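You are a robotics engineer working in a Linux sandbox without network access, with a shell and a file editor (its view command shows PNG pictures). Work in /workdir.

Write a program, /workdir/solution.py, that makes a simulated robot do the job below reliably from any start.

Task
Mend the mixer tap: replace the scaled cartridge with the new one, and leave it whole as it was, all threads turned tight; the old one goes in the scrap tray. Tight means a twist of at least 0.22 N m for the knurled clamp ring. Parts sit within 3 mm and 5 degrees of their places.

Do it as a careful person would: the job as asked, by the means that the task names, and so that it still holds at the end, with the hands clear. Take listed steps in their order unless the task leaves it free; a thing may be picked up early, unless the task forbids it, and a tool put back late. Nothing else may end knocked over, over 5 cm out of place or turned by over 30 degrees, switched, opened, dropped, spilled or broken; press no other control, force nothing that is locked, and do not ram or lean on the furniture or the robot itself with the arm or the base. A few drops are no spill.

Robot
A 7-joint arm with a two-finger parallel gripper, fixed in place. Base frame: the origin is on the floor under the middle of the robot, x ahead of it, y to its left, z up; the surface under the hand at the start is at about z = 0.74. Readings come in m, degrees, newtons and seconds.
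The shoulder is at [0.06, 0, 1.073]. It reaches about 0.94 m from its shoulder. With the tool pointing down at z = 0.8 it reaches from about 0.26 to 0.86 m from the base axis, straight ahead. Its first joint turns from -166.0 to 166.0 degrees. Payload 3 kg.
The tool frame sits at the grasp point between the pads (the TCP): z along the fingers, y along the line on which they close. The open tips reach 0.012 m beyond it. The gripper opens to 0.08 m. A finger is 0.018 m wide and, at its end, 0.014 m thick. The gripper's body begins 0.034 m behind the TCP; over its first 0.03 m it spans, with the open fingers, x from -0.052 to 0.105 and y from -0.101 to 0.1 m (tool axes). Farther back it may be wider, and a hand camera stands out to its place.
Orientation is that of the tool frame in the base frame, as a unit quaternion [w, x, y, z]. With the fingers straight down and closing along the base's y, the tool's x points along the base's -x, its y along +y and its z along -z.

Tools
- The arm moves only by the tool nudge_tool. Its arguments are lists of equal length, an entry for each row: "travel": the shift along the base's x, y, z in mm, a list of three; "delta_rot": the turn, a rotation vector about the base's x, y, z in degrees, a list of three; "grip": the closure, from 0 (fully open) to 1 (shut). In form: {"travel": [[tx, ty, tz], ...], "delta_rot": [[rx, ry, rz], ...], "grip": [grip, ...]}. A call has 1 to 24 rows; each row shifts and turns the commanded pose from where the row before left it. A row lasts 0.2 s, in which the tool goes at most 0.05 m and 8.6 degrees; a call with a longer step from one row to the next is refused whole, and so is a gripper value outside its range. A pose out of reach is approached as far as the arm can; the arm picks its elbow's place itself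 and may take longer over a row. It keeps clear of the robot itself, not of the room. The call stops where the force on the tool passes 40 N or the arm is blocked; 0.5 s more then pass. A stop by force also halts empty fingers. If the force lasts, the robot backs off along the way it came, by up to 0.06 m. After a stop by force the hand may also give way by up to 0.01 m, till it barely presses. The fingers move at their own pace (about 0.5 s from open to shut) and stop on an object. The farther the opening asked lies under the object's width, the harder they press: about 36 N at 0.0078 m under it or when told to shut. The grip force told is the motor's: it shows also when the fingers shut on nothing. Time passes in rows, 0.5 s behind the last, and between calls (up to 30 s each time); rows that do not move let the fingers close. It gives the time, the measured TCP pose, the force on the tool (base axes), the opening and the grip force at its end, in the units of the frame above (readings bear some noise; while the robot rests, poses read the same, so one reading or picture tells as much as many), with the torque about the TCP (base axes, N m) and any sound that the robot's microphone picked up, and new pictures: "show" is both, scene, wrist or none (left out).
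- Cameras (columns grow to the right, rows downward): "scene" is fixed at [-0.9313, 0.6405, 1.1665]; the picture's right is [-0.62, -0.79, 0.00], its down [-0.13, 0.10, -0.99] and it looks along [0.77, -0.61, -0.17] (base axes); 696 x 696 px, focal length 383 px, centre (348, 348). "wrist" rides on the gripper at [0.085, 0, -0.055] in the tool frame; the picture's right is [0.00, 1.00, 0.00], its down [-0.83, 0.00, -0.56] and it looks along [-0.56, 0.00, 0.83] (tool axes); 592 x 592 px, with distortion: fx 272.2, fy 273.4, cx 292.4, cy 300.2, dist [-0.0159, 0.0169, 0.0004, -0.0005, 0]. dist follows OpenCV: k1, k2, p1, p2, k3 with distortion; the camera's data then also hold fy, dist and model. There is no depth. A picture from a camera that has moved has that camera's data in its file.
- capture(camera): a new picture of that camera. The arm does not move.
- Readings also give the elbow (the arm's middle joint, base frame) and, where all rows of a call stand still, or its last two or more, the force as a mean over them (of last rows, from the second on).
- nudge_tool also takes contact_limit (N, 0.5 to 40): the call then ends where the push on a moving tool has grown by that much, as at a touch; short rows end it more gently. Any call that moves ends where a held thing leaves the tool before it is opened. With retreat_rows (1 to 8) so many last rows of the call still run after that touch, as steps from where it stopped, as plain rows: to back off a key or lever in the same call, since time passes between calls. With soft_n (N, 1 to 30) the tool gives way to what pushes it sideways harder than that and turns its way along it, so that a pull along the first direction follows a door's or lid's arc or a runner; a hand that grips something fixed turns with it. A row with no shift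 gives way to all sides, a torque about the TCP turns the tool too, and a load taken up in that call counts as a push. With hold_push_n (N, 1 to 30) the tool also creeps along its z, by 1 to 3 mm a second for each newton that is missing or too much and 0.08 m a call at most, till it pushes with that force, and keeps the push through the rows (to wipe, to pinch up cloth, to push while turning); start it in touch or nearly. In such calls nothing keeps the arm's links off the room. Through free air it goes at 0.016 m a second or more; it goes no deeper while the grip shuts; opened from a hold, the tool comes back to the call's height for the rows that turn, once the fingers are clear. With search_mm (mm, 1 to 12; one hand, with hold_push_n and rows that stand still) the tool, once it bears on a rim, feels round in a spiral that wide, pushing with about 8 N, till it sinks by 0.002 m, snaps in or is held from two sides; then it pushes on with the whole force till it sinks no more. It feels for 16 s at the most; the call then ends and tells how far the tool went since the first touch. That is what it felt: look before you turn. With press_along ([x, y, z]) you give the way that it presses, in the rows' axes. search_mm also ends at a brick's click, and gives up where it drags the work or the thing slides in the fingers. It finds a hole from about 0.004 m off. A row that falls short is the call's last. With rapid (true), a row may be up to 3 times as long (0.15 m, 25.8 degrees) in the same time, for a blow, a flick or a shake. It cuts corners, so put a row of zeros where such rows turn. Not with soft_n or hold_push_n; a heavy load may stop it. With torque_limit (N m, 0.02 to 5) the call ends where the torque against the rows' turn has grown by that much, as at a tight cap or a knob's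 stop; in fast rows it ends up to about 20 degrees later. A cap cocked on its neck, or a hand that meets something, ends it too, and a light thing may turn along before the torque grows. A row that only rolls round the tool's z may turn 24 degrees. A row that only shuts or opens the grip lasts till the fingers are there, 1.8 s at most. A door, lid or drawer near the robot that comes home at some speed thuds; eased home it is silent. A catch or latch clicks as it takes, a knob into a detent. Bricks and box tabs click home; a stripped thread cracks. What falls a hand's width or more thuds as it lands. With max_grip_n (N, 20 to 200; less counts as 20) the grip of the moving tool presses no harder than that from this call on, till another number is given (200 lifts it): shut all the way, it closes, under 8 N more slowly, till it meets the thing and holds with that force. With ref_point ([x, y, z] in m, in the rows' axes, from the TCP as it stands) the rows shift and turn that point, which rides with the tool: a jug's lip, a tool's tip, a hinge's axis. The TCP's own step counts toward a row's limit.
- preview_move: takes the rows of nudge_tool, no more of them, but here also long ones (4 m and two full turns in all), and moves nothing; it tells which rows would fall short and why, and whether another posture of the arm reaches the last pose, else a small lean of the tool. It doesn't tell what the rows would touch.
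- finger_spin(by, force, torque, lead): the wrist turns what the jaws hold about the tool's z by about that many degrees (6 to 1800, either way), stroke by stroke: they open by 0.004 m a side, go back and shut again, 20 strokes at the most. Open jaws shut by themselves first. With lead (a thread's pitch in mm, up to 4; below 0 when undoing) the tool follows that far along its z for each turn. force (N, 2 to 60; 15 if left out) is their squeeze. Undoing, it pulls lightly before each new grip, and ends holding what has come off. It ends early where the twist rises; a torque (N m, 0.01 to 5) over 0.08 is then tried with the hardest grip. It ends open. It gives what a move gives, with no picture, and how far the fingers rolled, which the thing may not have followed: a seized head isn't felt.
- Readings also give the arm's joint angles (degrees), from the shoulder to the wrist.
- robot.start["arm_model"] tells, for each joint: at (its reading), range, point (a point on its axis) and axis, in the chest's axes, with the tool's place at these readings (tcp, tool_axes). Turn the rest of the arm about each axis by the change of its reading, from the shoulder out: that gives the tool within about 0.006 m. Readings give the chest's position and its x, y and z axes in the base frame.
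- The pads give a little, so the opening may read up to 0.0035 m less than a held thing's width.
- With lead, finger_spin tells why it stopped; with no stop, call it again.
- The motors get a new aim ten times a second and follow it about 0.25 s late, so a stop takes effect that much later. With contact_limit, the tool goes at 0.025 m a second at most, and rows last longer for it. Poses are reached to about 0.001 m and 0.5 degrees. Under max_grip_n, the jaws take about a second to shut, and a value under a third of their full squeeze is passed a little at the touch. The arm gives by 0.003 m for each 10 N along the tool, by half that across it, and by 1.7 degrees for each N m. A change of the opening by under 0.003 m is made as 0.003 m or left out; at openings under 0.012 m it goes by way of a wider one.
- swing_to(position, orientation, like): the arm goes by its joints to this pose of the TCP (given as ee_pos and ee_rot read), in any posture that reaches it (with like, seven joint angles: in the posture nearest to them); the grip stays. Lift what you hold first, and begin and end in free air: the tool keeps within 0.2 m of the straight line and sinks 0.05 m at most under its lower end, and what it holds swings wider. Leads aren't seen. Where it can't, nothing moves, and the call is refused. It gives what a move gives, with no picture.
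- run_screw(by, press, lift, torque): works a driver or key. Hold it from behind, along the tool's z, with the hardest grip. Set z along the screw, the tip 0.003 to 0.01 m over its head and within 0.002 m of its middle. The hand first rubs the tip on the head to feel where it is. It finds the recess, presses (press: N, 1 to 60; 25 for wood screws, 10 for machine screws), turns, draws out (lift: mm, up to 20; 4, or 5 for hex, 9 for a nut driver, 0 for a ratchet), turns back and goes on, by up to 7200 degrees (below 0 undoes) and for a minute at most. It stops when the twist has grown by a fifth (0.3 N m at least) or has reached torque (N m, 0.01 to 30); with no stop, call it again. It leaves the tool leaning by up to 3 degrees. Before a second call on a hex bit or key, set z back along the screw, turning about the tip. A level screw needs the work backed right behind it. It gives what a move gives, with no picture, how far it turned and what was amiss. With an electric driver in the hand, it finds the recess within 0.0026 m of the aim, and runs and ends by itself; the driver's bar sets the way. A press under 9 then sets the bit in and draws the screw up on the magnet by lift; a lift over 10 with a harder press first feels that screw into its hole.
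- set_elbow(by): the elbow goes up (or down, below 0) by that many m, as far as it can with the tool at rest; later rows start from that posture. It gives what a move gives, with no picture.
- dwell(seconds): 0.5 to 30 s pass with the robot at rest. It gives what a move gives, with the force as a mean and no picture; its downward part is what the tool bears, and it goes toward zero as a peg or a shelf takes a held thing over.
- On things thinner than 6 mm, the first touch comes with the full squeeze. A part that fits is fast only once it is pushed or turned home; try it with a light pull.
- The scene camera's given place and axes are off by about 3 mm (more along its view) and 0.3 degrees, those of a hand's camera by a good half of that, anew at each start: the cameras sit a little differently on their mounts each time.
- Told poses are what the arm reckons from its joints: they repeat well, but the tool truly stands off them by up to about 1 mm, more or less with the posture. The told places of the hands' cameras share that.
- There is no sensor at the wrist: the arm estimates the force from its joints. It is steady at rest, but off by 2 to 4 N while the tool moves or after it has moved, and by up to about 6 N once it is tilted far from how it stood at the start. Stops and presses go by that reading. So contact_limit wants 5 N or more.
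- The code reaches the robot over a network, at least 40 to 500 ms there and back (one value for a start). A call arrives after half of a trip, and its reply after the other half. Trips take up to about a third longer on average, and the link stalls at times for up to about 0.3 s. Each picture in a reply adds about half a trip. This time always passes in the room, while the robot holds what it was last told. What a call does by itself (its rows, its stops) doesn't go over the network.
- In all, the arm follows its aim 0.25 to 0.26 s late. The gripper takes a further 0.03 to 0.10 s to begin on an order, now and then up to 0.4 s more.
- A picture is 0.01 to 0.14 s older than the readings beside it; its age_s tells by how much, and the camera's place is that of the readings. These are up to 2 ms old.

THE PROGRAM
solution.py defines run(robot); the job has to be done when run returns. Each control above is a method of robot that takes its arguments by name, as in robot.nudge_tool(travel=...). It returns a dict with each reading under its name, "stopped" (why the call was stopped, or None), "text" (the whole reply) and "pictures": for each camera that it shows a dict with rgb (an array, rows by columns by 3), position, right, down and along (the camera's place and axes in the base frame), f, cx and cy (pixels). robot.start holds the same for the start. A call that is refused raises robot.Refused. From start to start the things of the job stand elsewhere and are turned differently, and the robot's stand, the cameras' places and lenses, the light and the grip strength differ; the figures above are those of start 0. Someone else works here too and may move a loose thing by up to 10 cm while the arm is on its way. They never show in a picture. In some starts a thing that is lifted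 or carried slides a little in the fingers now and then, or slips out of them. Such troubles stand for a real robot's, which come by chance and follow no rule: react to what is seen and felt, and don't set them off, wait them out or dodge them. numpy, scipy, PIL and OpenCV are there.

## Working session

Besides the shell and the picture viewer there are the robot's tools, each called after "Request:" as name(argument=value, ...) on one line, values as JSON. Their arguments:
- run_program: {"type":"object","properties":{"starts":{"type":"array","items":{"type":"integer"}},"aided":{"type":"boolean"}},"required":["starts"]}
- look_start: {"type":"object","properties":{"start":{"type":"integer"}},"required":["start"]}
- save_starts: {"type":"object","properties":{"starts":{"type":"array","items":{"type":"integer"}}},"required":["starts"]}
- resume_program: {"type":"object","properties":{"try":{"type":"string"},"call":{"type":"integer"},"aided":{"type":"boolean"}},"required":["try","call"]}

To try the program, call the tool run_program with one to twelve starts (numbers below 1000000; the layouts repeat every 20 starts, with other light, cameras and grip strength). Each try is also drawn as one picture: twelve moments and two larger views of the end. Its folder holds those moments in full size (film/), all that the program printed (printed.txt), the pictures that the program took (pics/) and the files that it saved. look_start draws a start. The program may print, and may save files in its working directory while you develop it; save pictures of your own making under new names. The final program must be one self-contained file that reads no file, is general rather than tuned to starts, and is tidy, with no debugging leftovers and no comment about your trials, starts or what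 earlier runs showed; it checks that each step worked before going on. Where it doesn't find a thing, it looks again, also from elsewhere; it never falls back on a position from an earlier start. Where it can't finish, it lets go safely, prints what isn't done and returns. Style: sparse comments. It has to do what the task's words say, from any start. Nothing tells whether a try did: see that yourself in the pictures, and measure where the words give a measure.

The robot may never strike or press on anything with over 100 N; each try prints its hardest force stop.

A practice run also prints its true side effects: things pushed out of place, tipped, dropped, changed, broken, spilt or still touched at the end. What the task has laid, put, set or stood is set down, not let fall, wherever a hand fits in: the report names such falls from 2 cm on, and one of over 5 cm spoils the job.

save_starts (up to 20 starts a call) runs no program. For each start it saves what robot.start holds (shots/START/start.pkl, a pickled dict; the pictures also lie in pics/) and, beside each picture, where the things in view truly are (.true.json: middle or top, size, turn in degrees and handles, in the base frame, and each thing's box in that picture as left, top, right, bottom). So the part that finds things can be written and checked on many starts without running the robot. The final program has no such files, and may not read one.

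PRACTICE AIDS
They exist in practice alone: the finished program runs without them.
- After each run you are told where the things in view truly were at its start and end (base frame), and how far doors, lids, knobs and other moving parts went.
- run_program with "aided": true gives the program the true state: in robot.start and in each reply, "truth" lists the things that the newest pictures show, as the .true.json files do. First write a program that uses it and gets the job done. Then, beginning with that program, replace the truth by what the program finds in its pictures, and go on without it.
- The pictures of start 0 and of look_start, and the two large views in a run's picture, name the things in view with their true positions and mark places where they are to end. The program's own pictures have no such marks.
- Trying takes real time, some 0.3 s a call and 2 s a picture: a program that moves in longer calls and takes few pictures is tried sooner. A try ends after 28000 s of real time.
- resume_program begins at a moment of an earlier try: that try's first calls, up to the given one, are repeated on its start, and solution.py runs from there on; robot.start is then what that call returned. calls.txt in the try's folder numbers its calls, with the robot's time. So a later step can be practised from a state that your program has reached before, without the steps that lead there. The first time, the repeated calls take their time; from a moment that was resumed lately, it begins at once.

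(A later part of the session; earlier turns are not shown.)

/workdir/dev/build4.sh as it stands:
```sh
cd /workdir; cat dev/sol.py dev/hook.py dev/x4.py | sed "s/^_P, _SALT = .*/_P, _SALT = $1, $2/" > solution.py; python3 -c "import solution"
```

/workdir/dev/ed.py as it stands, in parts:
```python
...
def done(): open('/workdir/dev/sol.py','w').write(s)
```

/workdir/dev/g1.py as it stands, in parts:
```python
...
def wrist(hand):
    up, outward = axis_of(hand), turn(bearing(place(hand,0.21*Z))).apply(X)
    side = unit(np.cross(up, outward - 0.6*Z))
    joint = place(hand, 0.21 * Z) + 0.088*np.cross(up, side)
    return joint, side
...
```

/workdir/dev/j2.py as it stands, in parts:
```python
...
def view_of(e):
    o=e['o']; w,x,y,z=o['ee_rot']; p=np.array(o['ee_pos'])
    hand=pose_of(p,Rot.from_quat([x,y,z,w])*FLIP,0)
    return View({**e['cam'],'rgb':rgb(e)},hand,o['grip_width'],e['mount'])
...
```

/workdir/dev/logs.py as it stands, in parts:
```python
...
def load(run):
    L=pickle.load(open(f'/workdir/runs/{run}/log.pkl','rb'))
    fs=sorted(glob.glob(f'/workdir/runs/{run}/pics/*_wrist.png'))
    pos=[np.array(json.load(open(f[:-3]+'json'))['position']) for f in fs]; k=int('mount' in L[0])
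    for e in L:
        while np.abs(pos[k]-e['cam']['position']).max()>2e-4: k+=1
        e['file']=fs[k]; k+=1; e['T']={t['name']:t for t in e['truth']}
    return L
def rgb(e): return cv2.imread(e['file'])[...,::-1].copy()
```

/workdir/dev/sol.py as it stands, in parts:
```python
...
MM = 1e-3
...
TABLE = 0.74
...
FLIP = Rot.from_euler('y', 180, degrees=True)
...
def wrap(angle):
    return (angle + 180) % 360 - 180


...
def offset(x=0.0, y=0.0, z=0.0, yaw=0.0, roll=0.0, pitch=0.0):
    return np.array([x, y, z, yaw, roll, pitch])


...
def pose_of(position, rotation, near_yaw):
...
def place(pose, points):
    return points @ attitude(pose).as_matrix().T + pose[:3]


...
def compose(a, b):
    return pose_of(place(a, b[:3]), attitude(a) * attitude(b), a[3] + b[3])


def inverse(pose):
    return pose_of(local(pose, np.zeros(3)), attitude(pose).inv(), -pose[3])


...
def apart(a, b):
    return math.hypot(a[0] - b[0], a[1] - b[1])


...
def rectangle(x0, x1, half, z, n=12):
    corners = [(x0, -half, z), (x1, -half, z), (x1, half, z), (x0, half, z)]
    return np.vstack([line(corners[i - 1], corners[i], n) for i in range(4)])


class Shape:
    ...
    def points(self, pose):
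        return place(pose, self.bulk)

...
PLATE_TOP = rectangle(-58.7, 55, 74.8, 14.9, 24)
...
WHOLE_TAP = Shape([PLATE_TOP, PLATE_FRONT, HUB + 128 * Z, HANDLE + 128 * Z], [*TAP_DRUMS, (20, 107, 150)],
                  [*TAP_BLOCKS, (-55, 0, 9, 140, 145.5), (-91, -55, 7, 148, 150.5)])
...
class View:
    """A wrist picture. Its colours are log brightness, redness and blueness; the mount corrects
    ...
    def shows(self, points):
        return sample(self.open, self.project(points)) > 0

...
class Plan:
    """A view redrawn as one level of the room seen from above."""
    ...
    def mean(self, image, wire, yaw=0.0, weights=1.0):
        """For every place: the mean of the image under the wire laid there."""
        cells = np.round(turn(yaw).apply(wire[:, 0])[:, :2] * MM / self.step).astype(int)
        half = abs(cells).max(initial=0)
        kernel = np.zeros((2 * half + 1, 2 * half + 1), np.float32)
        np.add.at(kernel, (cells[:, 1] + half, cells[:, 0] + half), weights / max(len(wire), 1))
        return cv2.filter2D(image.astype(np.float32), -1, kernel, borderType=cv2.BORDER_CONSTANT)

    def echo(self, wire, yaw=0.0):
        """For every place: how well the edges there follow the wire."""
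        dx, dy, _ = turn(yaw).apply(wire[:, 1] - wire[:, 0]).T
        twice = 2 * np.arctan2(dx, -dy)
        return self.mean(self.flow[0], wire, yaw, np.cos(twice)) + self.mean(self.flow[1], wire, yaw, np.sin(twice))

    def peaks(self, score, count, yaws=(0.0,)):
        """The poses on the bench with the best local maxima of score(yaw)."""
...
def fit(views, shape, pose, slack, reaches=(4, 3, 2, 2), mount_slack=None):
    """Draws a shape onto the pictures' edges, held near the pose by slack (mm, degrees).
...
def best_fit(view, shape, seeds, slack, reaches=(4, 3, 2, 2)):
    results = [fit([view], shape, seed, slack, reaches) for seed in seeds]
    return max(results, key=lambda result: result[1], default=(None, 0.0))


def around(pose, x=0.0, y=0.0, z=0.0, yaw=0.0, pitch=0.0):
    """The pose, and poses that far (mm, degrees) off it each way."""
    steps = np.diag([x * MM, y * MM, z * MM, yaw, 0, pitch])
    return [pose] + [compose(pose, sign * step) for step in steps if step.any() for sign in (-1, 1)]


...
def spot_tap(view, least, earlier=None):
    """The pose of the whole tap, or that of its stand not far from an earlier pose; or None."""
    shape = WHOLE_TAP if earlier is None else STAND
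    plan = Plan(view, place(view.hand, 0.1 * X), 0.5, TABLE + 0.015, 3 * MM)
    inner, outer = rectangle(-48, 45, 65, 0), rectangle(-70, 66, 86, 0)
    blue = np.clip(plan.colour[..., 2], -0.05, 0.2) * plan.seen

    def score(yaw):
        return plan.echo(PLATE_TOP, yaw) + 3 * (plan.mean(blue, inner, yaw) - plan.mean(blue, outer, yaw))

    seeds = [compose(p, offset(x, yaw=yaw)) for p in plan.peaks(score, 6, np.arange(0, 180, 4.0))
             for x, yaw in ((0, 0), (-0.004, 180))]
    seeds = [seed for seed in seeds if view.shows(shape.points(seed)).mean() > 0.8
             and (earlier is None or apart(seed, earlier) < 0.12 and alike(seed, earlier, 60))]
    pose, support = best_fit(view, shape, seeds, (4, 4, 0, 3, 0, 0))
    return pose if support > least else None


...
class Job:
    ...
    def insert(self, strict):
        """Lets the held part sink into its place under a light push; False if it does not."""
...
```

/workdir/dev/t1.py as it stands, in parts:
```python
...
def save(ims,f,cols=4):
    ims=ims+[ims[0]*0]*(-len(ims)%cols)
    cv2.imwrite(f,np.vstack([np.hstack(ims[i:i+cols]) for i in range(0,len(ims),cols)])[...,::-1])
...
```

```bash
cd /workdir; cat dev/x4.py; cat dev/hook.py | head -80; awk 'length>120' dev/sol.py | wc -l; python3 -m pyflakes dev/sol.py 2>&1 | head; ls runs | tail -5
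```

```text
# drops parts on purpose, somewhere along their real way
_P, _SALT = 0.5, 0
_rng = [None]; _seen = set(); _count = [None]; _fitting = set()
_carry0 = Job.carry
def _carry(self, part, held):
    if _rng[0] is None: _rng[0] = np.random.default_rng(_SALT + int(abs(self.arm.robot.start['ee_pos'][1]) * 1e5))
    rng = _rng[0]; key = part.name, part.name in _fitting
    _count[0] = None
    if key not in _seen and rng.random() < _P:
        _count[0] = float(rng.uniform(0.12, 0.42) if key[1] else rng.uniform(0.0, 0.3))
    _seen.add(key)
    return _carry0(self, part, held)
Job.carry = _carry
_rows0 = Arm.rows
def _rows(self, travel, turns, **options):
    j = _job[0]
    if j and j.part is not None and _count[0] is not None and not options:
        d = np.cumsum(np.linalg.norm(np.array(travel), axis=1))
        if d[-1] > _count[0]:
            k = int(np.argmax(d > _count[0])); n = min(k + 3, len(d), 24); _count[0] = None; k = min(k, n - 1)
            self.grip = 0.0
            self.note(self.robot.nudge_tool(travel=(np.array(travel[:n]) / MM).tolist(), delta_rot=np.array(turns[:n]).tolist(), grip=[1.0] * k + [0.0] * (n - k)))
            _p('DROP', j.part.name, np.round(local(j.tap, self.pose[:3]) * 1000)); raise Lost
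        _count[0] -= d[-1]
    return _rows0(self, travel, turns, **options)
Arm.rows = _rows
_install0 = Job.install
def _install(self, part):
    _fitting.add(part.name); return _install0(self, part)
Job.install = _install
_retrieve0 = Job.retrieve
def _retrieve(self, part, **k):
    _count[0] = None; return _retrieve0(self, part, **k)
Job.retrieve = _retrieve


# ================================================================ DEV HOOK
import pickle as _pk, sys as _sys, traceback as _tb
_LOG = []; _depth = [0]; _job = [None]; _last = [0]
def _f(v):
    if isinstance(v, Part): return v.name
    if isinstance(v, np.ndarray) and v.shape == (6,): return '[%.1f %.1f %.1f y%.1f %.1f %.1f]' % (*(v[:3] * 1000), *v[3:])
    if isinstance(v, (float, np.floating)): return '%.4f' % v
    if isinstance(v, View): return 'view'
    if isinstance(v, tuple): return '(' + ' '.join(map(_f, v)) + ')'
    if isinstance(v, list): return 'list%d' % len(v)
    if callable(v) or isinstance(v, Shape): return '.'
    return str(v)
_NAME = {'lever': 'mixer lever', 'shroud': 'mixer shroud', 'clamp ring': 'knurled clamp ring', 'old cartridge': 'scaled cartridge', 'new cartridge': 'new cartridge'}
def _truth(part):
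    j = _job[0]
    for t in j.arm.reply.get('truth', []):
        if t['name'] == _NAME[part.name]: return 'TRUE %s tilt %s' % (np.round(local(j.tap, np.array(t['centre'])) * 1000).astype(int), t['tilt'])
    return ''
def _p(*a): print('%6.1f' % _job[0].arm.reply['time'], ' ' * _depth[0] + ' '.join(map(str, a)))
_bf = best_fit
def best_fit(*a, **k):
    r = _bf(*a, **k); _last[0] = r[1]; return r
_look0 = Arm.look
def _look(self):
    v = _look0(self); j = _job[0]; fr = _sys._getframe(1); names = []
    while fr and len(names) < 12:
        if fr.f_code.co_name not in ('w', 'look', '<lambda>'): names.append(fr.f_code.co_name)
        fr = fr.f_back
    o = self.reply
    _LOG.append(dict(tag='/'.join(names[:3]), o={k: x for k, x in o.items() if k not in ('pictures', 'truth', 'text')}, cam={k: x for k, x in o['pictures']['wrist'].items() if k != 'rgb'},
                     truth=o.get('truth', []), mount=self.mount, tap=j.tap, held=j.held, part=j.part and j.part.name, loose={p.name: q for p, q in j.loose.items()}, tray=j.tray))
    _pk.dump(_LOG, open('log.pkl', 'wb')); return v
Arm.look = _look
_note0 = Arm.note
def _note(self, reply):
    _note0(self, reply)
    if _job[0] and (reply['stopped'] or reply.get('heard') or 'out of reach' in reply['text']): _p('!', str(reply['stopped'])[:70], reply.get('heard'), 'OUT OF REACH' * ('out of reach' in reply['text']), _f(self.pose), reply['wrist_force'])
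Arm.note = _note
def _wrap(cls, name, pre=False, extra=lambda s: ''):
    f = getattr(cls, name) if cls else globals()[name]
    def w(*a, **k):
        args = ' '.join(_f(x) for x in a[1:]) + ''.join(' %s=%s' % (n, x) for n, x in k.items() if n != 'press_along')
        if pre: _p(name, args)
        _depth[0] += pre
        try: r = f(*a, **k)
        except Exception as e:
            _depth[0] -= pre; _p(name, 'raised', repr(e), 'w', _job[0].arm.width); raise
        _depth[0] -= pre
        if not pre or r is not None or extra(a[0]): _p(name, '' if pre else args, '->', _f(r), extra(a[0]))
        return r
    if cls: setattr(cls, name, w)
    else: globals()[name] = w
_sup = lambda s: 'sup %.2f #%d' % (_last[0], len(_LOG))
for _n in ('remove', 'install', 'pick', 'park', 'scrap', 'take_off', 'insert', 'screw_down', 'find_tap', 'withdraw', 'retrieve', 'turn_over', 'drag_free'): _wrap(Job, _n, True)
for _n in ('spot_tap', 'spot_spares_tray', 'spot_leaflet', 'spot_part', 'spot_tray', 'refit'): _wrap(None, _n, False, _sup)
for _n in ('grasp_fallen', 'drag_for', 'free_spot', 'grasp_for', 'over_tray', 'set_down', 'is_home', 'scrapped', 'comes_off'): _wrap(Job, _n)
_wrap(Job, 'on_tap', False, lambda s: _sup(s) + ' tap ' + _f(s.tap))
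_wrap(Job, 'calibrate', False, lambda s: _f(s.tap) + ' mount ' + _f(s.arm.mount))
_wrap(Job, 'measure_held', False, lambda s: _f(s.held) + _sup(s) + ' w %.4f' % s.arm.width)
_wrap(Job, 'align', False, lambda s: 'miss ' + _f(compose(inverse(s.tap + offset(z=s.part.poised)), compose(s.arm.pose, s.held))))
_wrap(Job, 'shut_on', False, lambda s: 'w %.4f gf %.1f' % (s.arm.width, s.arm.reply['grasp_force']) + (' ' + _J(s)) * (lean_of(s.arm.pose) > 5))
_wrap(Arm, 'press', False, lambda s: 'F %s ' % s.reply['wrist_force'] + (_f(compose(inverse(_job[0].tap), compose(s.pose, _job[0].held)))))
_survey0 = Job.survey
def _survey(self, part, centre):
    q, s = _survey0(self, part, centre)
    _p('survey', part.name, 'at', np.round(local(self.tap, centre) * 1000).astype(int), '->', q is not None and '%s lean %.0f' % (np.round(local(self.tap, middle_of(part, q)) * 1000).astype(int), lean_of(q)), 'sup %.2f #%d' % (s, len(_LOG)), _truth(part))
    return q, s
Job.survey = _survey
_J = lambda s: 'J %s hand %s lean %.0f F %s' % (s.arm.reply['joint angles'], _f(s.arm.pose), lean_of(s.arm.pose), s.arm.reply['wrist_force'])
_wrap(Job, 'take_fallen', False, lambda s: 'held ' + _f(s.held) + ' #%d' % len(_LOG))
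_wrap(Job, 'measure_fallen', False, lambda s: _f(s.held) + _sup(s) + ' lean %.0f ' % lean_of(compose(s.arm.pose, s.held)) + _truth(s.part))
_wrap(Job, 'lay_down', False, lambda s: _J(s) + ' part lean %.0f low %.1f' % (lean_of(compose(s.arm.pose, s.held)), 1000 * (s.part.shape.points(compose(s.arm.pose, s.held))[:, 2].min() - TABLE)))
_straighten0 = Arm.straighten
def _straighten(self):
    j = self.reply['joint angles']; _straighten0(self)
    if j != self.reply['joint angles']: _p('straightened', j, '->', self.reply['joint angles'], self.reply['text'][:100] * bool(self.reply['stopped']))
Arm.straighten = _straighten
_follow0 = Arm.follow
0
python3.13: No module named pyflakes
042_start68
042_start69
042_start70
042_start71
043_start65
```

```bash
cd /workdir; cp dev/sol.py dev/sol_v5.py; sh dev/build4.sh 0.15 7; tail -5 solution.py
```

```text
Job.install = _install
_retrieve0 = Job.retrieve
def _retrieve(self, part, **k):
    _count[0] = None; return _retrieve0(self, part, **k)
Job.retrieve = _retrieve
```

Request:
run_program(starts=[69,65,66,60,61,62,63,64], aided=true)

```text
start 69: the program ran to its end; ended at 660 s after 389 calls; force stops 0; side effects: none; picture: runs/044_start69/film.png
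truly, at the start (base frame, m): new cartridge middle [0.434, 0.371, 0.774], turned -65.0 degrees; mixer shroud middle [0.758, 0.214, 0.858], turned -45.0 degrees; mixer lever middle [0.733, 0.189, 0.883], turned -45.0 degrees; scrap tray top [0.937, 0.015, 0.744], turned -42.0 degrees; spare parts tray middle [0.548, 0.312, 0.745], turned -30.0 degrees; mixer tap body middle [0.739, 0.195, 0.794], turned -45.0 degrees
truly, at the end (base frame, m): mixer shroud middle [0.758, 0.214, 0.858], turned -45.0 degrees; mixer lever middle [0.734, 0.189, 0.883], turned -45.0 degrees; scaled cartridge middle [0.914, 0.014, 0.778], turned -90.0 degrees; scrap tray top [0.937, 0.015, 0.744], turned -42.0 degrees; mixer tap body middle [0.74, 0.195, 0.794], turned -45.0 degrees; mixer tap leaflet middle [0.954, 0.329, 0.873], turned -55.0 degrees; spare parts tray middle [0.548, 0.312, 0.745], turned -30.0 degrees; scrap tray middle [0.937, 0.015, 0.755], turned -42.0 degrees

start 65: the program ran to its end; ended at 649 s after 352 calls; force stops 0; side effects: none; picture: runs/044_start65/film.png
truly, at the start (base frame, m): new cartridge middle [0.363, -0.316, 0.778], turned 166.0 degrees; mixer shroud middle [0.214, -0.617, 0.858], turned -135.0 degrees; mixer lever middle [0.189, -0.592, 0.883], turned -135.0 degrees; scrap tray top [0.004, -0.722, 0.744], turned -110.0 degrees
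truly, at the end (base frame, m): mixer shroud middle [0.214, -0.617, 0.858], turned -131.0 degrees; mixer lever middle [0.189, -0.592, 0.883], turned -135.0 degrees; scaled cartridge middle [0.005, -0.696, 0.778], turned 176.0 degrees; scrap tray top [0.004, -0.722, 0.744], turned -110.0 degrees; mixer tap body middle [0.195, -0.598, 0.794], turned -135.0 degrees; mixer tap leaflet middle [0.364, -0.783, 0.873], turned -143.0 degrees; scrap tray middle [0.004, -0.722, 0.755], turned -110.0 degrees; spare parts tray middle [0.327, -0.344, 0.745], turned -159.0 degrees

start 66: the program ran to its end; ended at 743 s after 435 calls; force stops 0; side effects: none; picture: runs/044_start66/film.png
truly, at the start (base frame, m): new cartridge middle [0.419, 0.265, 0.778], turned 136.0 degrees; mixer shroud middle [0.687, 0.143, 0.858], turned -45.0 degrees; mixer lever middle [0.663, 0.118, 0.883], turned -45.0 degrees; scrap tray top [0.8, -0.061, 0.744], turned -48.0 degrees
truly, at the end (base frame, m): mixer shroud middle [0.687, 0.143, 0.858], turned -56.0 degrees; mixer lever middle [0.663, 0.118, 0.883], turned -45.0 degrees; scaled cartridge middle [0.775, -0.059, 0.778], turned -94.0 degrees; scrap tray top [0.8, -0.061, 0.744], turned -48.0 degrees; mixer tap body middle [0.669, 0.124, 0.794], turned -45.0 degrees; mixer tap leaflet middle [0.867, 0.251, 0.873], turned -35.0 degrees; scrap tray middle [0.8, -0.061, 0.755], turned -48.0 degrees; spare parts tray middle [0.456, 0.27, 0.745], turned -71.0 degrees

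start 60: the program ran to its end; ended at 618 s after 318 calls; force stops 0; side effects: none; picture: runs/044_start60/film.png
truly, at the start (base frame, m): new cartridge middle [0.387, 0.384, 0.774], turned 45.0 degrees; mixer shroud middle [0.652, 0.32, 0.858], turned -45.0 degrees; mixer lever middle [0.627, 0.295, 0.883], turned -45.0 degrees; scrap tray top [0.807, 0.099, 0.744], turned -54.0 degrees
truly, at the end (base frame, m): mixer shroud middle [0.652, 0.319, 0.858], turned -49.0 degrees; mixer lever middle [0.627, 0.295, 0.883], turned -45.0 degrees; scaled cartridge middle [0.782, 0.096, 0.778], turned -82.0 degrees; scrap tray top [0.808, 0.099, 0.744], turned -54.0 degrees; mixer tap body middle [0.633, 0.301, 0.794], turned -45.0 degrees; mixer tap leaflet middle [0.782, 0.511, 0.873], turned -61.0 degrees; spare parts tray middle [0.479, 0.482, 0.745], turned -42.0 degrees; scrap tray middle [0.808, 0.099, 0.755], turned -54.0 degrees

start 61: the program ran to its end; ended at 765 s after 380 calls; force stops 0; side effects: none; picture: runs/044_start61/film.png
truly, at the start (base frame, m): new cartridge middle [0.057, 0.608, 0.778], turned -30.0 degrees; mixer shroud middle [0.285, 0.687, 0.858], turned 0.0 degrees; mixer lever middle [0.285, 0.652, 0.883], turned 0.0 degrees; scrap tray top [0.506, 0.678, 0.744], turned -25.0 degrees; mixer tap body middle [0.285, 0.661, 0.794], turned 0.0 degrees
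truly, at the end (base frame, m): mixer shroud middle [0.285, 0.687, 0.858], turned 11.0 degrees; mixer lever middle [0.285, 0.652, 0.883], turned 0.0 degrees; scaled cartridge middle [0.495, 0.658, 0.778], turned -33.0 degrees; scrap tray top [0.506, 0.678, 0.744], turned -25.0 degrees; mixer tap body middle [0.285, 0.66, 0.794], turned 0.0 degrees; mixer tap leaflet middle [0.248, 0.914, 0.873], turned 8.0 degrees; scrap tray middle [0.506, 0.678, 0.755], turned -25.0 degrees; spare parts tray middle [0.024, 0.606, 0.745], turned -11.0 degrees

start 62: the program ran to its end; ended at 677 s after 377 calls; force stops 0; side effects: none; picture: runs/044_start62/film.png
truly, at the start (base frame, m): new cartridge middle [0.434, 0.491, 0.778], turned -156.0 degrees; mixer shroud middle [0.617, 0.355, 0.858], turned -45.0 degrees; mixer lever middle [0.592, 0.33, 0.883], turned -45.0 degrees; scrap tray top [0.777, 0.141, 0.744], turned -14.0 degrees
truly, at the end (base frame, m): mixer shroud middle [0.617, 0.355, 0.858], turned -39.0 degrees; mixer lever middle [0.592, 0.33, 0.883], turned -45.0 degrees; scaled cartridge middle [0.753, 0.134, 0.778], turned -73.0 degrees; scrap tray top [0.777, 0.141, 0.744], turned -14.0 degrees; mixer tap body middle [0.598, 0.336, 0.794], turned -45.0 degrees; mixer tap leaflet middle [0.746, 0.551, 0.873], turned -55.0 degrees; spare parts tray middle [0.407, 0.497, 0.745], turned -64.0 degrees; scrap tray middle [0.777, 0.141, 0.755], turned -14.0 degrees

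start 63: the program ran to its end; ended at 510 s after 299 calls; force stops 0; side effects: none; picture: runs/044_start63/film.png
truly, at the start (base frame, m): new cartridge middle [0.435, 0.377, 0.778], turned 116.0 degrees; mixer shroud middle [0.652, 0.249, 0.858], turned -45.0 degrees; mixer lever middle [0.627, 0.224, 0.883], turned -45.0 degrees; scrap tray top [0.8, 0.04, 0.744], turned -21.0 degrees; spare parts tray middle [0.422, 0.347, 0.745], turned -70.0 degrees
truly, at the end (base frame, m): mixer shroud middle [0.652, 0.249, 0.858], turned -42.0 degrees; mixer lever middle [0.627, 0.224, 0.883], turned -45.0 degrees; scaled cartridge middle [0.776, 0.038, 0.778], turned -88.0 degrees; scrap tray top [0.8, 0.04, 0.744], turned -21.0 degrees; mixer tap body middle [0.633, 0.23, 0.794], turned -45.0 degrees; mixer tap leaflet middle [0.857, 0.376, 0.873], turned -47.0 degrees; spare parts tray middle [0.422, 0.347, 0.745], turned -70.0 degrees; scrap tray middle [0.8, 0.04, 0.755], turned -21.0 degrees

start 64: the program ran to its end; ended at 833 s after 396 calls; force stops 0; side effects: none; picture: runs/044_start64/film.png
truly, at the start (base frame, m): new cartridge middle [0.025, 0.396, 0.774], turned 131.0 degrees; mixer shroud middle [0.335, 0.537, 0.858], turned 0.0 degrees; mixer lever middle [0.335, 0.502, 0.883], turned 0.0 degrees; scrap tray top [0.582, 0.482, 0.744], turned -28.0 degrees; spare parts tray middle [0.073, 0.506, 0.745], turned 17.0 degrees; mixer tap body middle [0.335, 0.51, 0.794], turned 0.0 degrees
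truly, at the end (base frame, m): mixer shroud middle [0.336, 0.536, 0.858], turned 0.0 degrees; mixer lever middle [0.335, 0.501, 0.883], turned -1.0 degrees; scaled cartridge middle [0.566, 0.465, 0.778], turned -48.0 degrees; scrap tray top [0.582, 0.482, 0.744], turned -28.0 degrees; mixer tap body middle [0.335, 0.51, 0.794], turned -1.0 degrees; mixer tap leaflet middle [0.39, 0.749, 0.873], turned 6.0 degrees; scrap tray middle [0.582, 0.482, 0.755], turned -28.0 degrees; spare parts tray middle [0.073, 0.506, 0.745], turned 17.0 degrees
```

```bash
cd /workdir; for d in runs/044_*; do echo "== $d"; grep -E "DROP|mended|Stopped|raised|spot_tap|calibrate|Traceback" $d/printed.txt | cut -c1-170; done
```

```text
== runs/044_start60
   0.9  spot_tap 0.4700 -> [648.8 318.6 740.0 y45.1 0.0 0.0] sup 0.74 #1
   6.5  spot_tap 0.4700 -> [649.3 318.5 740.0 y45.0 0.0 0.0] sup 0.77 #2
  33.3  calibrate  -> True [651.1 319.4 740.1 y45.0 0.0 0.0] mount [-0.4 -0.1 0.0 y0.1 -0.0 0.0]
 252.0   DROP old cartridge [ -0.  -1. 179.]
 252.0  take_off raised Lost() w 0.0796
The tap is mended.
== runs/044_start61
   0.9  spot_tap 0.4700 -> [285.3 684.5 740.0 y90.3 0.0 0.0] sup 0.80 #1
   6.7  spot_tap 0.4700 -> [286.3 685.8 740.0 y89.7 0.0 0.0] sup 0.77 #2
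  33.5  calibrate  -> True [284.9 686.4 740.0 y90.0 0.0 0.0] mount [0.5 -1.4 -0.8 y0.2 -0.1 -0.1]
 248.3   DROP old cartridge [ -0.  -1. 180.]
 248.3  take_off raised Lost() w 0.0796
 505.3   DROP shroud [-72.  48. 124.]
 505.3   align raised Lost() w 0.0796
 505.3  insert raised Lost() w 0.0796
The tap is mended.
== runs/044_start62
   0.8  spot_tap 0.4700 -> [623.5 357.1 740.0 y44.8 0.0 0.0] sup 0.75 #1
   5.8  spot_tap 0.4700 -> [620.4 355.1 740.0 y44.7 0.0 0.0] sup 0.79 #2
  29.3  calibrate  -> True [617.5 355.6 740.3 y44.6 0.0 0.0] mount [1.8 -2.1 0.2 y0.1 0.1 0.1]
 307.8   DROP clamp ring [-86.  11. 126.]
 307.8   align raised Lost() w 0.08
 307.8  insert raised Lost() w 0.08
 389.3    shut_on raised Lost() w 0.0
 389.3    take_fallen raised Lost() w 0.0
 599.9   DROP shroud [  0.  -0. 158.]
 599.9   align raised Lost() w 0.08
 599.9  insert raised Lost() w 0.08
The tap is mended.
== runs/044_start63
   0.8  spot_tap 0.4700 -> [648.7 248.8 740.0 y45.9 0.0 0.0] sup 0.68 #1
   4.8  spot_tap 0.4700 -> [649.7 246.3 740.0 y44.9 0.0 0.0] sup 0.80 #2
  28.7  calibrate  -> True [652.5 248.2 739.7 y45.0 0.0 0.0] mount [1.0 0.7 -1.0 y0.2 0.0 0.0]
The tap is mended.
== runs/044_start64
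   0.9  spot_tap 0.4700 -> [329.6 537.4 740.0 y90.5 0.0 0.0] sup 0.67 #1
   6.3  spot_tap 0.4700 -> [335.9 536.7 740.0 y90.0 0.0 0.0] sup 0.74 #2
  32.5  calibrate  -> True [334.6 538.0 739.9 y90.1 0.0 0.0] mount [1.5 -0.4 -0.9 y0.1 -0.0 -0.0]
  68.5   set_down raised Lost() w 0.0
  68.5  park raised Lost() w 0.0
 324.2   DROP new cartridge [ -1.  -0. 186.]
 324.2   align raised Lost() w 0.0795
 324.2  insert raised Lost() w 0.0795
 425.5    measure_fallen raised Lost() w 0.0084
 425.5    take_fallen raised Lost() w 0.0084
The tap is mended.
== runs/044_start65
   0.8  spot_tap 0.4700 -> [212.4 -616.8 740.0 y314.7 0.0 0.0] sup 0.72 #1
   6.4  spot_tap 0.4700 -> [213.9 -615.0 740.0 y315.2 0.0 0.0] sup 0.72 #2
  30.9  calibrate  -> True [213.5 -617.3 740.2 y315.0 0.0 0.0] mount [-1.3 -0.4 0.4 y0.2 -0.1 -0.1]
 202.6   DROP clamp ring [-181. -216.   74.]
 202.6   set_down raised Lost() w 0.08
 202.6  park raised Lost() w 0.08
The tap is mended.
== runs/044_start66
   0.8  spot_tap 0.4700 -> [685.6 142.1 740.0 y45.2 0.0 0.0] sup 0.67 #1
   5.1  spot_tap 0.4700 -> None sup 0.39 #2
   8.9  spot_tap 0.4700 -> [686.0 143.6 740.0 y45.1 0.0 0.0] sup 0.74 #3
  12.8  spot_tap 0.4700 -> None sup 0.38 #4
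  17.0  spot_tap 0.4700 -> [688.8 141.5 740.0 y45.9 0.0 0.0] sup 0.70 #5
  21.3  spot_tap 0.4700 -> [687.5 142.2 740.0 y44.6 0.0 0.0] sup 0.67 #6
  44.3  calibrate  -> True [686.9 143.3 740.6 y45.3 0.0 0.0] mount [-0.3 -1.6 1.9 y0.1 -0.1 -0.1]
 318.9   DROP clamp ring [-58. -69. 134.]
 318.9   align raised Lost() w 0.0801
 318.9  insert raised Lost() w 0.0801
 660.8   DROP shroud [ -1.  -1. 140.]
 660.8   align raised Lost() w 0.0798
 660.8  insert raised Lost() w 0.0798
The tap is mended.
== runs/044_start69
   0.8  spot_tap 0.4700 -> [755.1 211.4 740.0 y45.2 0.0 0.0] sup 0.70 #1
   4.3  spot_tap 0.4700 -> [754.1 212.2 740.0 y46.0 0.0 0.0] sup 0.61 #2
  26.7  calibrate  -> True [758.5 213.3 740.7 y45.1 0.0 0.0] mount [1.5 0.9 4.2 y0.3 0.1 0.1]
 177.1   set_down raised Lost() w 0.0
 177.1  park raised Lost() w 0.0
 538.0  pick raised Lost() w 0.0
The tap is mended.
```

```bash
cd /workdir; ls runs/044_start66/pics | head -14; cat dev/j3.py; cat dev/logs.py; python3 - <<'E'
from PIL import Image
import glob
fs=sorted(glob.glob('runs/044_start66/pics/*wrist.png'))[:7]
print(fs)
W=Image.new('RGB',(592*3,592*2))
for i,f in enumerate(fs[-6:]): W.paste(Image.open(f),(592*(i%3),592*(i//3)))
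W.save('pics/k1.png')
E
```

```text
000_scene.json
000_scene.png
000_wrist.json
000_wrist.png
001_wrist.json
001_wrist.png
003_wrist.json
003_wrist.png
006_wrist.json
006_wrist.png
009_wrist.json
009_wrist.png
011_wrist.json
011_wrist.png
import sys,glob,cv2,numpy as np,json,os
run,a,b,st=sys.argv[1],*map(int,sys.argv[2:5])
T={int(l.split()[0]):l.split()[1] for l in open(f'runs/{run}/calls.txt')}
fs=sorted(glob.glob(f'runs/{run}/pics/*_wrist.png'))[a:b:st]; ims=[]
for f in fs:
    im=cv2.resize(cv2.imread(f)[:500],None,fx=0.34,fy=0.34,interpolation=cv2.INTER_AREA); n=int(os.path.basename(f)[:3])
    cv2.putText(im,'%d t%s'%(n,T.get(n,'')),(2,12),0,0.42,(0,255,255),1); ims.append(im)
while len(ims)%8: ims.append(ims[0]*0)
cv2.imwrite('pics/j3.png',np.vstack([np.hstack(ims[i:i+8]) for i in range(0,len(ims),8)]))
print(len(fs))
import pickle,glob,os,json,numpy as np,cv2
def load(run):
    L=pickle.load(open(f'/workdir/runs/{run}/log.pkl','rb'))
    fs=sorted(glob.glob(f'/workdir/runs/{run}/pics/*_wrist.png'))
    pos=[np.array(json.load(open(f[:-3]+'json'))['position']) for f in fs]; k=int('mount' in L[0])
    for e in L:
        while np.abs(pos[k]-e['cam']['position']).max()>2e-4: k+=1
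        e['file']=fs[k]; k+=1; e['T']={t['name']:t for t in e['truth']}
    return L
def rgb(e): return cv2.imread(e['file'])[...,::-1].copy()
['runs/044_start66/pics/000_wrist.png', 'runs/044_start66/pics/001_wrist.png', 'runs/044_start66/pics/003_wrist.png', 'runs/044_start66/pics/006_wrist.png', 'runs/044_start66/pics/009_wrist.png', 'runs/044_start66/pics/011_wrist.png', 'runs/044_start66/pics/014_wrist.png']
```

View /workdir/pics/k1.png

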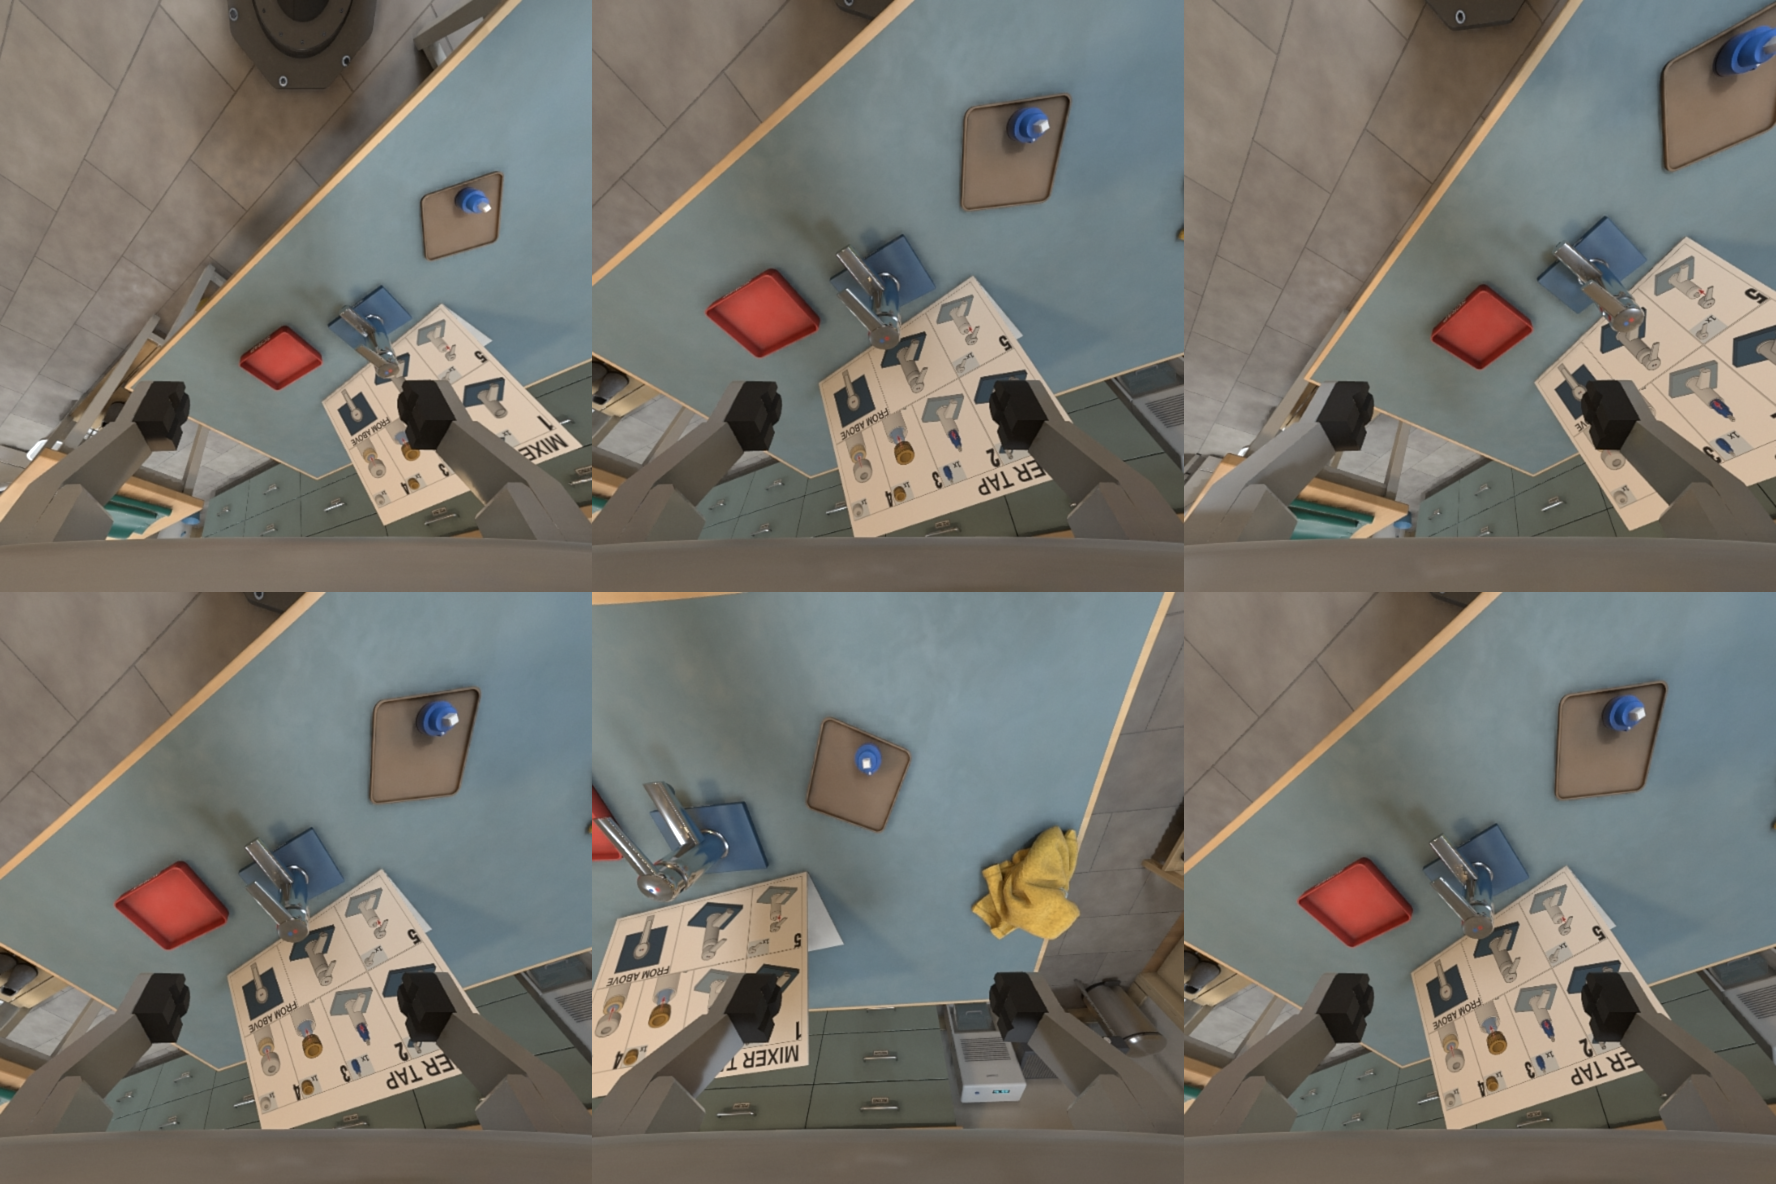

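```bash
cd /workdir; cat dev/j9.py | head -30; cat > dev/k1.py <<'E'
import sys; sys.path.insert(0,'dev')
from sol import *
import logs
L=logs.load('044_start66')
def view(e):
    o=e['o']; w,x,y,z=o['ee_rot']; hand=pose_of(np.array(o['ee_pos']),Rot.from_quat([x,y,z,w])*FLIP,0)
    return View({**e['cam'],'rgb':logs.rgb(e)},hand,o['grip_width'],np.zeros(6))
true=L[-1]['tap']; print(true)
for e in L[:6]:
    v=view(e)
    plan = Plan(v, place(v.hand, 0.1 * X), 0.5, TABLE + 0.015, 3 * MM)
    inner, outer = rectangle(-48, 45, 65, 0), rectangle(-70, 66, 86, 0)
    blue = np.clip(plan.colour[..., 2], -0.05, 0.2) * plan.seen
    def score(yaw):
        return plan.echo(PLATE_TOP, yaw) + 3 * (plan.mean(blue, inner, yaw) - plan.mean(blue, outer, yaw))
    print([ (round(apart(p,true)*1000),p[3]) for p in plan.peaks(score, 14, np.arange(0, 180, 4.0))], fit([v],WHOLE_TAP,true,(4,4,0,3,0,0))[1])
E
python3 dev/k1.py
```

```text
import sys,glob,os,re,collections; sys.path.insert(0,'dev')
from j2 import view_of
from logs import *
import sol
from sol import *
from multiprocessing import Pool
P={p.name:p for p in (LEVER,SHROUD,RING,OLD,NEW)}
def job(run):
    try: L=load(run)
    except Exception as x: return []
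    out=[]; cal=[e for e in L if e['tag'].startswith('calibrate')]
    if len(cal)<5: return []
    nxt=L[[id(e) for e in L].index(id(cal[-1]))+1]
    vs=[view_of({**e,'mount':nxt['mount']}) for e in cal]
    out.append(('calibrate',fit(vs,WHOLE_TAP,nxt['tap'],np.zeros(6),(2,))[1],run,0))
    rec=[]; f0=sol.fit
    for n,e in enumerate(L[:-1]):
        tag=e['tag']
        if re.match('watch_tap|on_tap|align',tag) and n%2==0:
            v=view_of(e)
            if e['part']: v.cover(P[e['part']].shape.points(compose(v.hand,L[n+1]['held'] if L[n+1]['part']==e['part'] else e['held'])))
            out.append(('stand '+str(e['part']),fit([v],STAND,L[n+1]['tap'],(1,1,0,0.5,0,0),(2,2))[1],run,n+1))
        if tag.startswith('locate') and 'old cartridge' in e['loose'] and apart(e['loose']['old cartridge'],view_of(e).hand)<0.08:
            v=view_of(e); q=e['loose']['old cartridge']
            a=max(best_fit(v,CARTRIDGE,[upright(q,q[2],y)],(3,3,3,5,0,0))[1] for y in range(0,360,15)); b=best_fit(v,CARTRIDGE_BODY.core,[q],(3,3,3,0,0,0))[1]
            out.append(('locate old shape',a,run,n+1)); out.append(('locate old core',b,run,n+1)); out.append(('locate old found',float(spot_part(v,OLD,q,0.14) is not None),run,n+1))
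        if tag.startswith('check_tray') and L[n+1]['tray'] is not None:
            v=view_of(e)
            if e['part']: v.cover(P[e['part']].shape.points(compose(v.hand,e['held'])))
            out.append(('tray',fit([v],TRAY,L[n+1]['tray'],(1,1,0,0.5,0,0),(2,2))[1],run,n+1))
[ 0.68680493  0.14310304  0.7406117  44.94241406  0.          0.        ]
[(10, np.float64(40.0)), (229, np.float64(44.0)), (29, np.float64(140.0)), (69, np.float64(44.0)), (266, np.float64(136.0)), (56, np.float64(132.0)), (224, np.float64(36.0)), (22, np.float64(52.0)), (211, np.float64(128.0)), (267, np.float64(112.0)), (420, np.float64(44.0)), (199, np.float64(128.0)), (96, np.float64(128.0)), (161, np.float64(52.0))] 0.6859431118820565
[(11, np.float64(48.0)), (230, np.float64(44.0)), (50, np.float64(136.0)), (270, np.float64(132.0)), (38, np.float64(136.0)), (198, np.float64(136.0)), (37, np.float64(56.0)), (224, np.float64(36.0)), (75, np.float64(52.0)), (339, np.float64(140.0)), (23, np.float64(136.0)), (253, np.float64(16.0)), (308, np.float64(108.0)), (323, np.float64(136.0))] 0.6387851189202485
[(3, np.float64(44.0)), (229, np.float64(44.0)), (65, np.float64(144.0)), (259, np.float64(132.0)), (31, np.float64(144.0)), (91, np.float64(132.0)), (223, np.float64(40.0)), (195, np.float64(132.0)), (87, np.float64(128.0)), (346, np.float64(44.0)), (34, np.float64(44.0)), (264, np.float64(16.0)), (95, np.float64(52.0)), (371, np.float64(44.0))] 0.7518933721747854
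[(11, np.float64(48.0)), (229, np.float64(44.0)), (66, np.float64(44.0)), (269, np.float64(132.0)), (38, np.float64(132.0)), (197, np.float64(136.0)), (42, np.float64(132.0)), (34, np.float64(56.0)), (224, np.float64(40.0)), (338, np.float64(140.0)), (254, np.float64(20.0)), (23, np.float64(136.0)), (308, np.float64(108.0)), (323, np.float64(136.0))] 0.6080681267529031
[(32, np.float64(136.0)), (36, np.float64(132.0)), (4, np.float64(44.0)), (58, np.float64(48.0)), (634, np.float64(44.0)), (438, np.float64(40.0)), (265, np.float64(16.0)), (39, np.float64(40.0)), (642, np.float64(44.0)), (549, np.float64(136.0)), (410, np.float64(132.0)), (359, np.float64(128.0)), (528, np.float64(44.0)), (128, np.float64(152.0))] 0.7140170572907567
[(3, np.float64(44.0)), (31, np.float64(140.0)), (231, np.float64(44.0)), (31, np.float64(132.0)), (65, np.float64(40.0)), (271, np.float64(132.0)), (199, np.float64(136.0)), (225, np.float64(40.0)), (339, np.float64(140.0)), (264, np.float64(112.0)), (309, np.float64(108.0)), (38, np.float64(64.0)), (324, np.float64(136.0)), (287, np.float64(132.0))] 0.6726243015587473
```

```bash
cd /workdir; cat > dev/k2.py <<'E'
import sys,glob,os; sys.path.insert(0,'dev')
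from j2 import view_of
from logs import *
from sol import *
from multiprocessing import Pool
def spot(view):
    shape = WHOLE_TAP
    plan = Plan(view, place(view.hand, 0.1 * X), 0.5, TABLE + 0.015, 3 * MM)
    inner, outer = rectangle(-48, 45, 65, 0), rectangle(-70, 66, 86, 0)
    blue = np.clip(plan.colour[..., 2], -0.05, 0.2) * plan.seen
    def score(yaw):
        return plan.echo(PLATE_TOP, yaw) + 3 * (plan.mean(blue, inner, yaw) - plan.mean(blue, outer, yaw))
    seeds = [compose(p, offset(x, yaw=yaw)) for p in plan.peaks(score, 6, np.arange(0, 180, 4.0)) for x, yaw in ((0, 0), (-0.004, 180))]
    seeds = [seed for seed in seeds if view.shows(shape.points(seed)).mean() > 0.8]
    sl=(4,4,0,3,0,0)
    a=best_fit(view, shape, seeds, sl)
    b=best_fit(view, shape, around(a[0],8,8,0,3), sl) if a[0] is not None else a
    c=best_fit(view, shape, [s for seed in seeds for s in around(seed,8,8)], sl)
    return a,b,c
def job(run):
    try: L=load(run)
    except Exception as x: return []
    cal=[i for i,e in enumerate(L) if e['tag'].startswith('calibrate')]
    if len(cal)<5 or cal[-1]+1>=len(L): return []
    true=L[cal[-1]+1]['tap']; out=[]
    for n,e in enumerate(L[:cal[0]]):
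        r=spot(view_of(e)); out.append((run,n,[(s, q is not None and apart(q,true)<0.012 and abs(wrap(q[3]-true[3]))<5) for q,s in r]))
    return out
runs=sorted(os.path.basename(d) for d in glob.glob('runs/0[2-4]*') if os.path.exists(d+'/log.pkl'))
with Pool(os.cpu_count()) as p: R=sum(p.map(job,runs),[])
print(len(R))
for k in range(3):
    print(k,'right',np.round(sorted(r[2][k][0] for r in R if r[2][k][1])[:10],2),'wrong',np.round(sorted(r[2][k][0] for r in R if not r[2][k][1])[::-1][:20],2), sum(not r[2][k][1] for r in R))
E
nproc; time timeout 550 python3 dev/k2.py
```

```text
2
320
0 right [0.48 0.48 0.49 0.49 0.5  0.5  0.5  0.5  0.5  0.55] wrong [0.63 0.63 0.62 0.55 0.53 0.47 0.44 0.43 0.43 0.42 0.41 0.41 0.4  0.4
 0.4  0.4  0.39 0.39 0.39 0.39] 54
1 right [0.54 0.55 0.56 0.56 0.57 0.57 0.57 0.57 0.58 0.58] wrong [0.55 0.53 0.48 0.45 0.44 0.43 0.43 0.42 0.41 0.41 0.41 0.4  0.4  0.4
 0.4  0.4  0.39 0.39 0.39 0.39] 47
2 right [0.54 0.55 0.56 0.56 0.56 0.57 0.57 0.57 0.57 0.58] wrong [0.63 0.63 0.63 0.56 0.48 0.48 0.45 0.45 0.44 0.43 0.43 0.43 0.42 0.41
 0.4  0.4  0.4  0.4  0.4  0.4 ] 47
real	5m17.956s
user	10m14.359s
sys	0m2.433s
```

```bash
cd /workdir; python3 - <<'E'
import sys; sys.path.insert(0,'dev'); from ed import *
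rep("""    pose, support = best_fit(view, shape, seeds, (4, 4, 0, 3, 0, 0))
    return pose if support > least else None
""","""    if not seeds:
        return None
    slack = (4, 4, 0, 3, 0, 0)
    pose, support = best_fit(view, shape, around(best_fit(view, shape, seeds, slack)[0], 8, 8, 0, 3), slack)
    return pose if support > least else None
""")
done()
E
python3 - <<'E'
import ast,re,collections
src=open('/workdir/dev/sol.py').read(); t=ast.parse(src)
names=collections.Counter(re.findall(r'[A-Za-z_]\w*',src))
for n in ast.walk(t):
    if isinstance(n,(ast.FunctionDef,ast.ClassDef)) and names[n.name]<2: print('unused',n.name)
    if isinstance(n,ast.Name) and isinstance(n.ctx,ast.Store) and names[n.id]<2: print('unused var',n.id)
print(max(map(len,src.splitlines())), re.findall(r'open\(|print\(.*',src))
E
cat >> dev/k1.py <<'E'
for e in L[:6]: print(spot_tap(view(e),0.47))
E
python3 dev/k1.py | tail -6; cp dev/sol.py dev/sol_v5.py; cp dev/sol.py solution.py; md5sum solution.py
```

```text
unused run
120 ["print('The tap is mended.')", 'print(f\'Stopped: {trouble}. Not done: {"; ".join(name for name, _ in steps)}.\')', "print(f'The hand could not be taken clear: {trouble}')"]
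[ 0.6857213   0.14252792  0.74       45.67835676  0.          0.        ]
None
[ 0.6860001   0.14357034  0.74       45.19881801  0.          0.        ]
[ 0.68683496  0.14327398  0.74       45.45630591  0.          0.        ]
[ 0.6888441   0.14153004  0.74       45.89465191  0.          0.        ]
[ 0.68751767  0.14215097  0.74       44.54085761  0.          0.        ]
2c532fc5d73c9b3c5a878071876c5d59  solution.py
```

```bash
cd /workdir; cat > dev/k3.py <<'E'
exec(open('dev/k1.py').read().split("for e in L[:6]")[0])
import time
view_=view(L[1]); shape=WHOLE_TAP
plan = Plan(view_, place(view_.hand, 0.1 * X), 0.5, TABLE + 0.015, 3 * MM)
inner, outer = rectangle(-48, 45, 65, 0), rectangle(-70, 66, 86, 0)
blue = np.clip(plan.colour[..., 2], -0.05, 0.2) * plan.seen
def score(yaw):
    return plan.echo(PLATE_TOP, yaw) + 3 * (plan.mean(blue, inner, yaw) - plan.mean(blue, outer, yaw))
seeds = [compose(p, offset(x, yaw=yaw)) for p in plan.peaks(score, 6, np.arange(0, 180, 4.0)) for x, yaw in ((0, 0), (-0.004, 180))]
sl=(4,4,0,3,0,0)
for s in seeds:
    t=time.time(); q,u=fit([view_],shape,s,sl); q2,u2=best_fit(view_,shape,around(q,8,8,0,3),sl); q3,u3=best_fit(view_,shape,around(s,8,8),sl)
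    print(np.round(compose(inverse(true),s)[:4]*[1e3,1e3,1,1]),np.round(compose(inverse(true),q)[:4]*[1e3,1e3,1,1]),round(u,2),round(u2,2),round(u3,2),round(time.time()-t,2))
E
python3 dev/k3.py
```

```text
[ 0.68680493  0.14310304  0.7406117  44.94241406  0.          0.        ]
[-0. 11. -0.  3.] [ 0. 15. -0.  1.] 0.39 0.62 0.63 0.11
[ -4.  11.  -0. 183.] [ -4.  15.  -0. 180.] 0.31 0.42 0.42 0.11
[ -72. -218.   -0.   -1.] [ -73. -214.   -0.   -2.] 0.25 0.34 0.34 0.11
[ -76. -218.   -0.  179.] [ -79. -214.   -0.  178.] 0.34 0.35 0.37 0.11
[ 8. 49. -0. 91.] [11. 47. -0. 90.] 0.28 0.29 0.28 0.11
[  8.  45.  -0. 271.] [ 11.  45.  -0. 272.] 0.28 0.28 0.28 0.11
[ -61. -263.   -0.   87.] [ -63. -262.   -0.   88.] 0.33 0.34 0.34 0.11
[ -62. -267.   -0.  267.] [ -63. -265.   -0.  268.] 0.32 0.33 0.33 0.11
[-23.  30.  -0.  91.] [-25.  28.  -0.  90.] 0.24 0.3 0.3 0.11
[-23.  26.  -0. 271.] [-22.  25.  -0. 271.] 0.28 0.32 0.31 0.12
[ -59. -189.   -0.   91.] [ -59. -195.   -0.   88.] 0.39 0.39 0.39 0.11
[ -59. -193.   -0.  271.] [ -60. -194.   -0.  273.] 0.29 0.37 0.37 0.11
```

```bash
cd /workdir; python3 - <<'E'
import sys; sys.path.insert(0,'dev'); from ed import *
rep("""    if not seeds:
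        return None
    slack = (4, 4, 0, 3, 0, 0)
    pose, support = best_fit(view, shape, around(best_fit(view, shape, seeds, slack)[0], 8, 8, 0, 3), slack)
    return pose if support > least else None
""","""    pose, support = best_fit(view, shape, [near for seed in seeds for near in around(seed, 8, 8)], (4, 4, 0, 3, 0, 0))
    return pose if support > least else None
""")
done()
E
awk 'length>120' dev/sol.py | wc -l; python3 dev/k1.py | tail -6; cp dev/sol.py dev/sol_v5.py; cp dev/sol.py solution.py; md5sum solution.py
```

```text
0
[ 0.68570981  0.14231681  0.74       45.31593228  0.          0.        ]
[ 0.68761208  0.14249342  0.74       44.74281197  0.          0.        ]
[ 0.68609197  0.14367374  0.74       45.0401078   0.          0.        ]
[ 0.68716146  0.14285733  0.74       45.16785872  0.          0.        ]
[ 0.68887166  0.14155268  0.74       45.93312028  0.          0.        ]
[ 0.68747581  0.1422041   0.74       44.60985668  0.          0.        ]
fcb9fcd4608d10975b91ce9e7ca4db8f  solution.py
```

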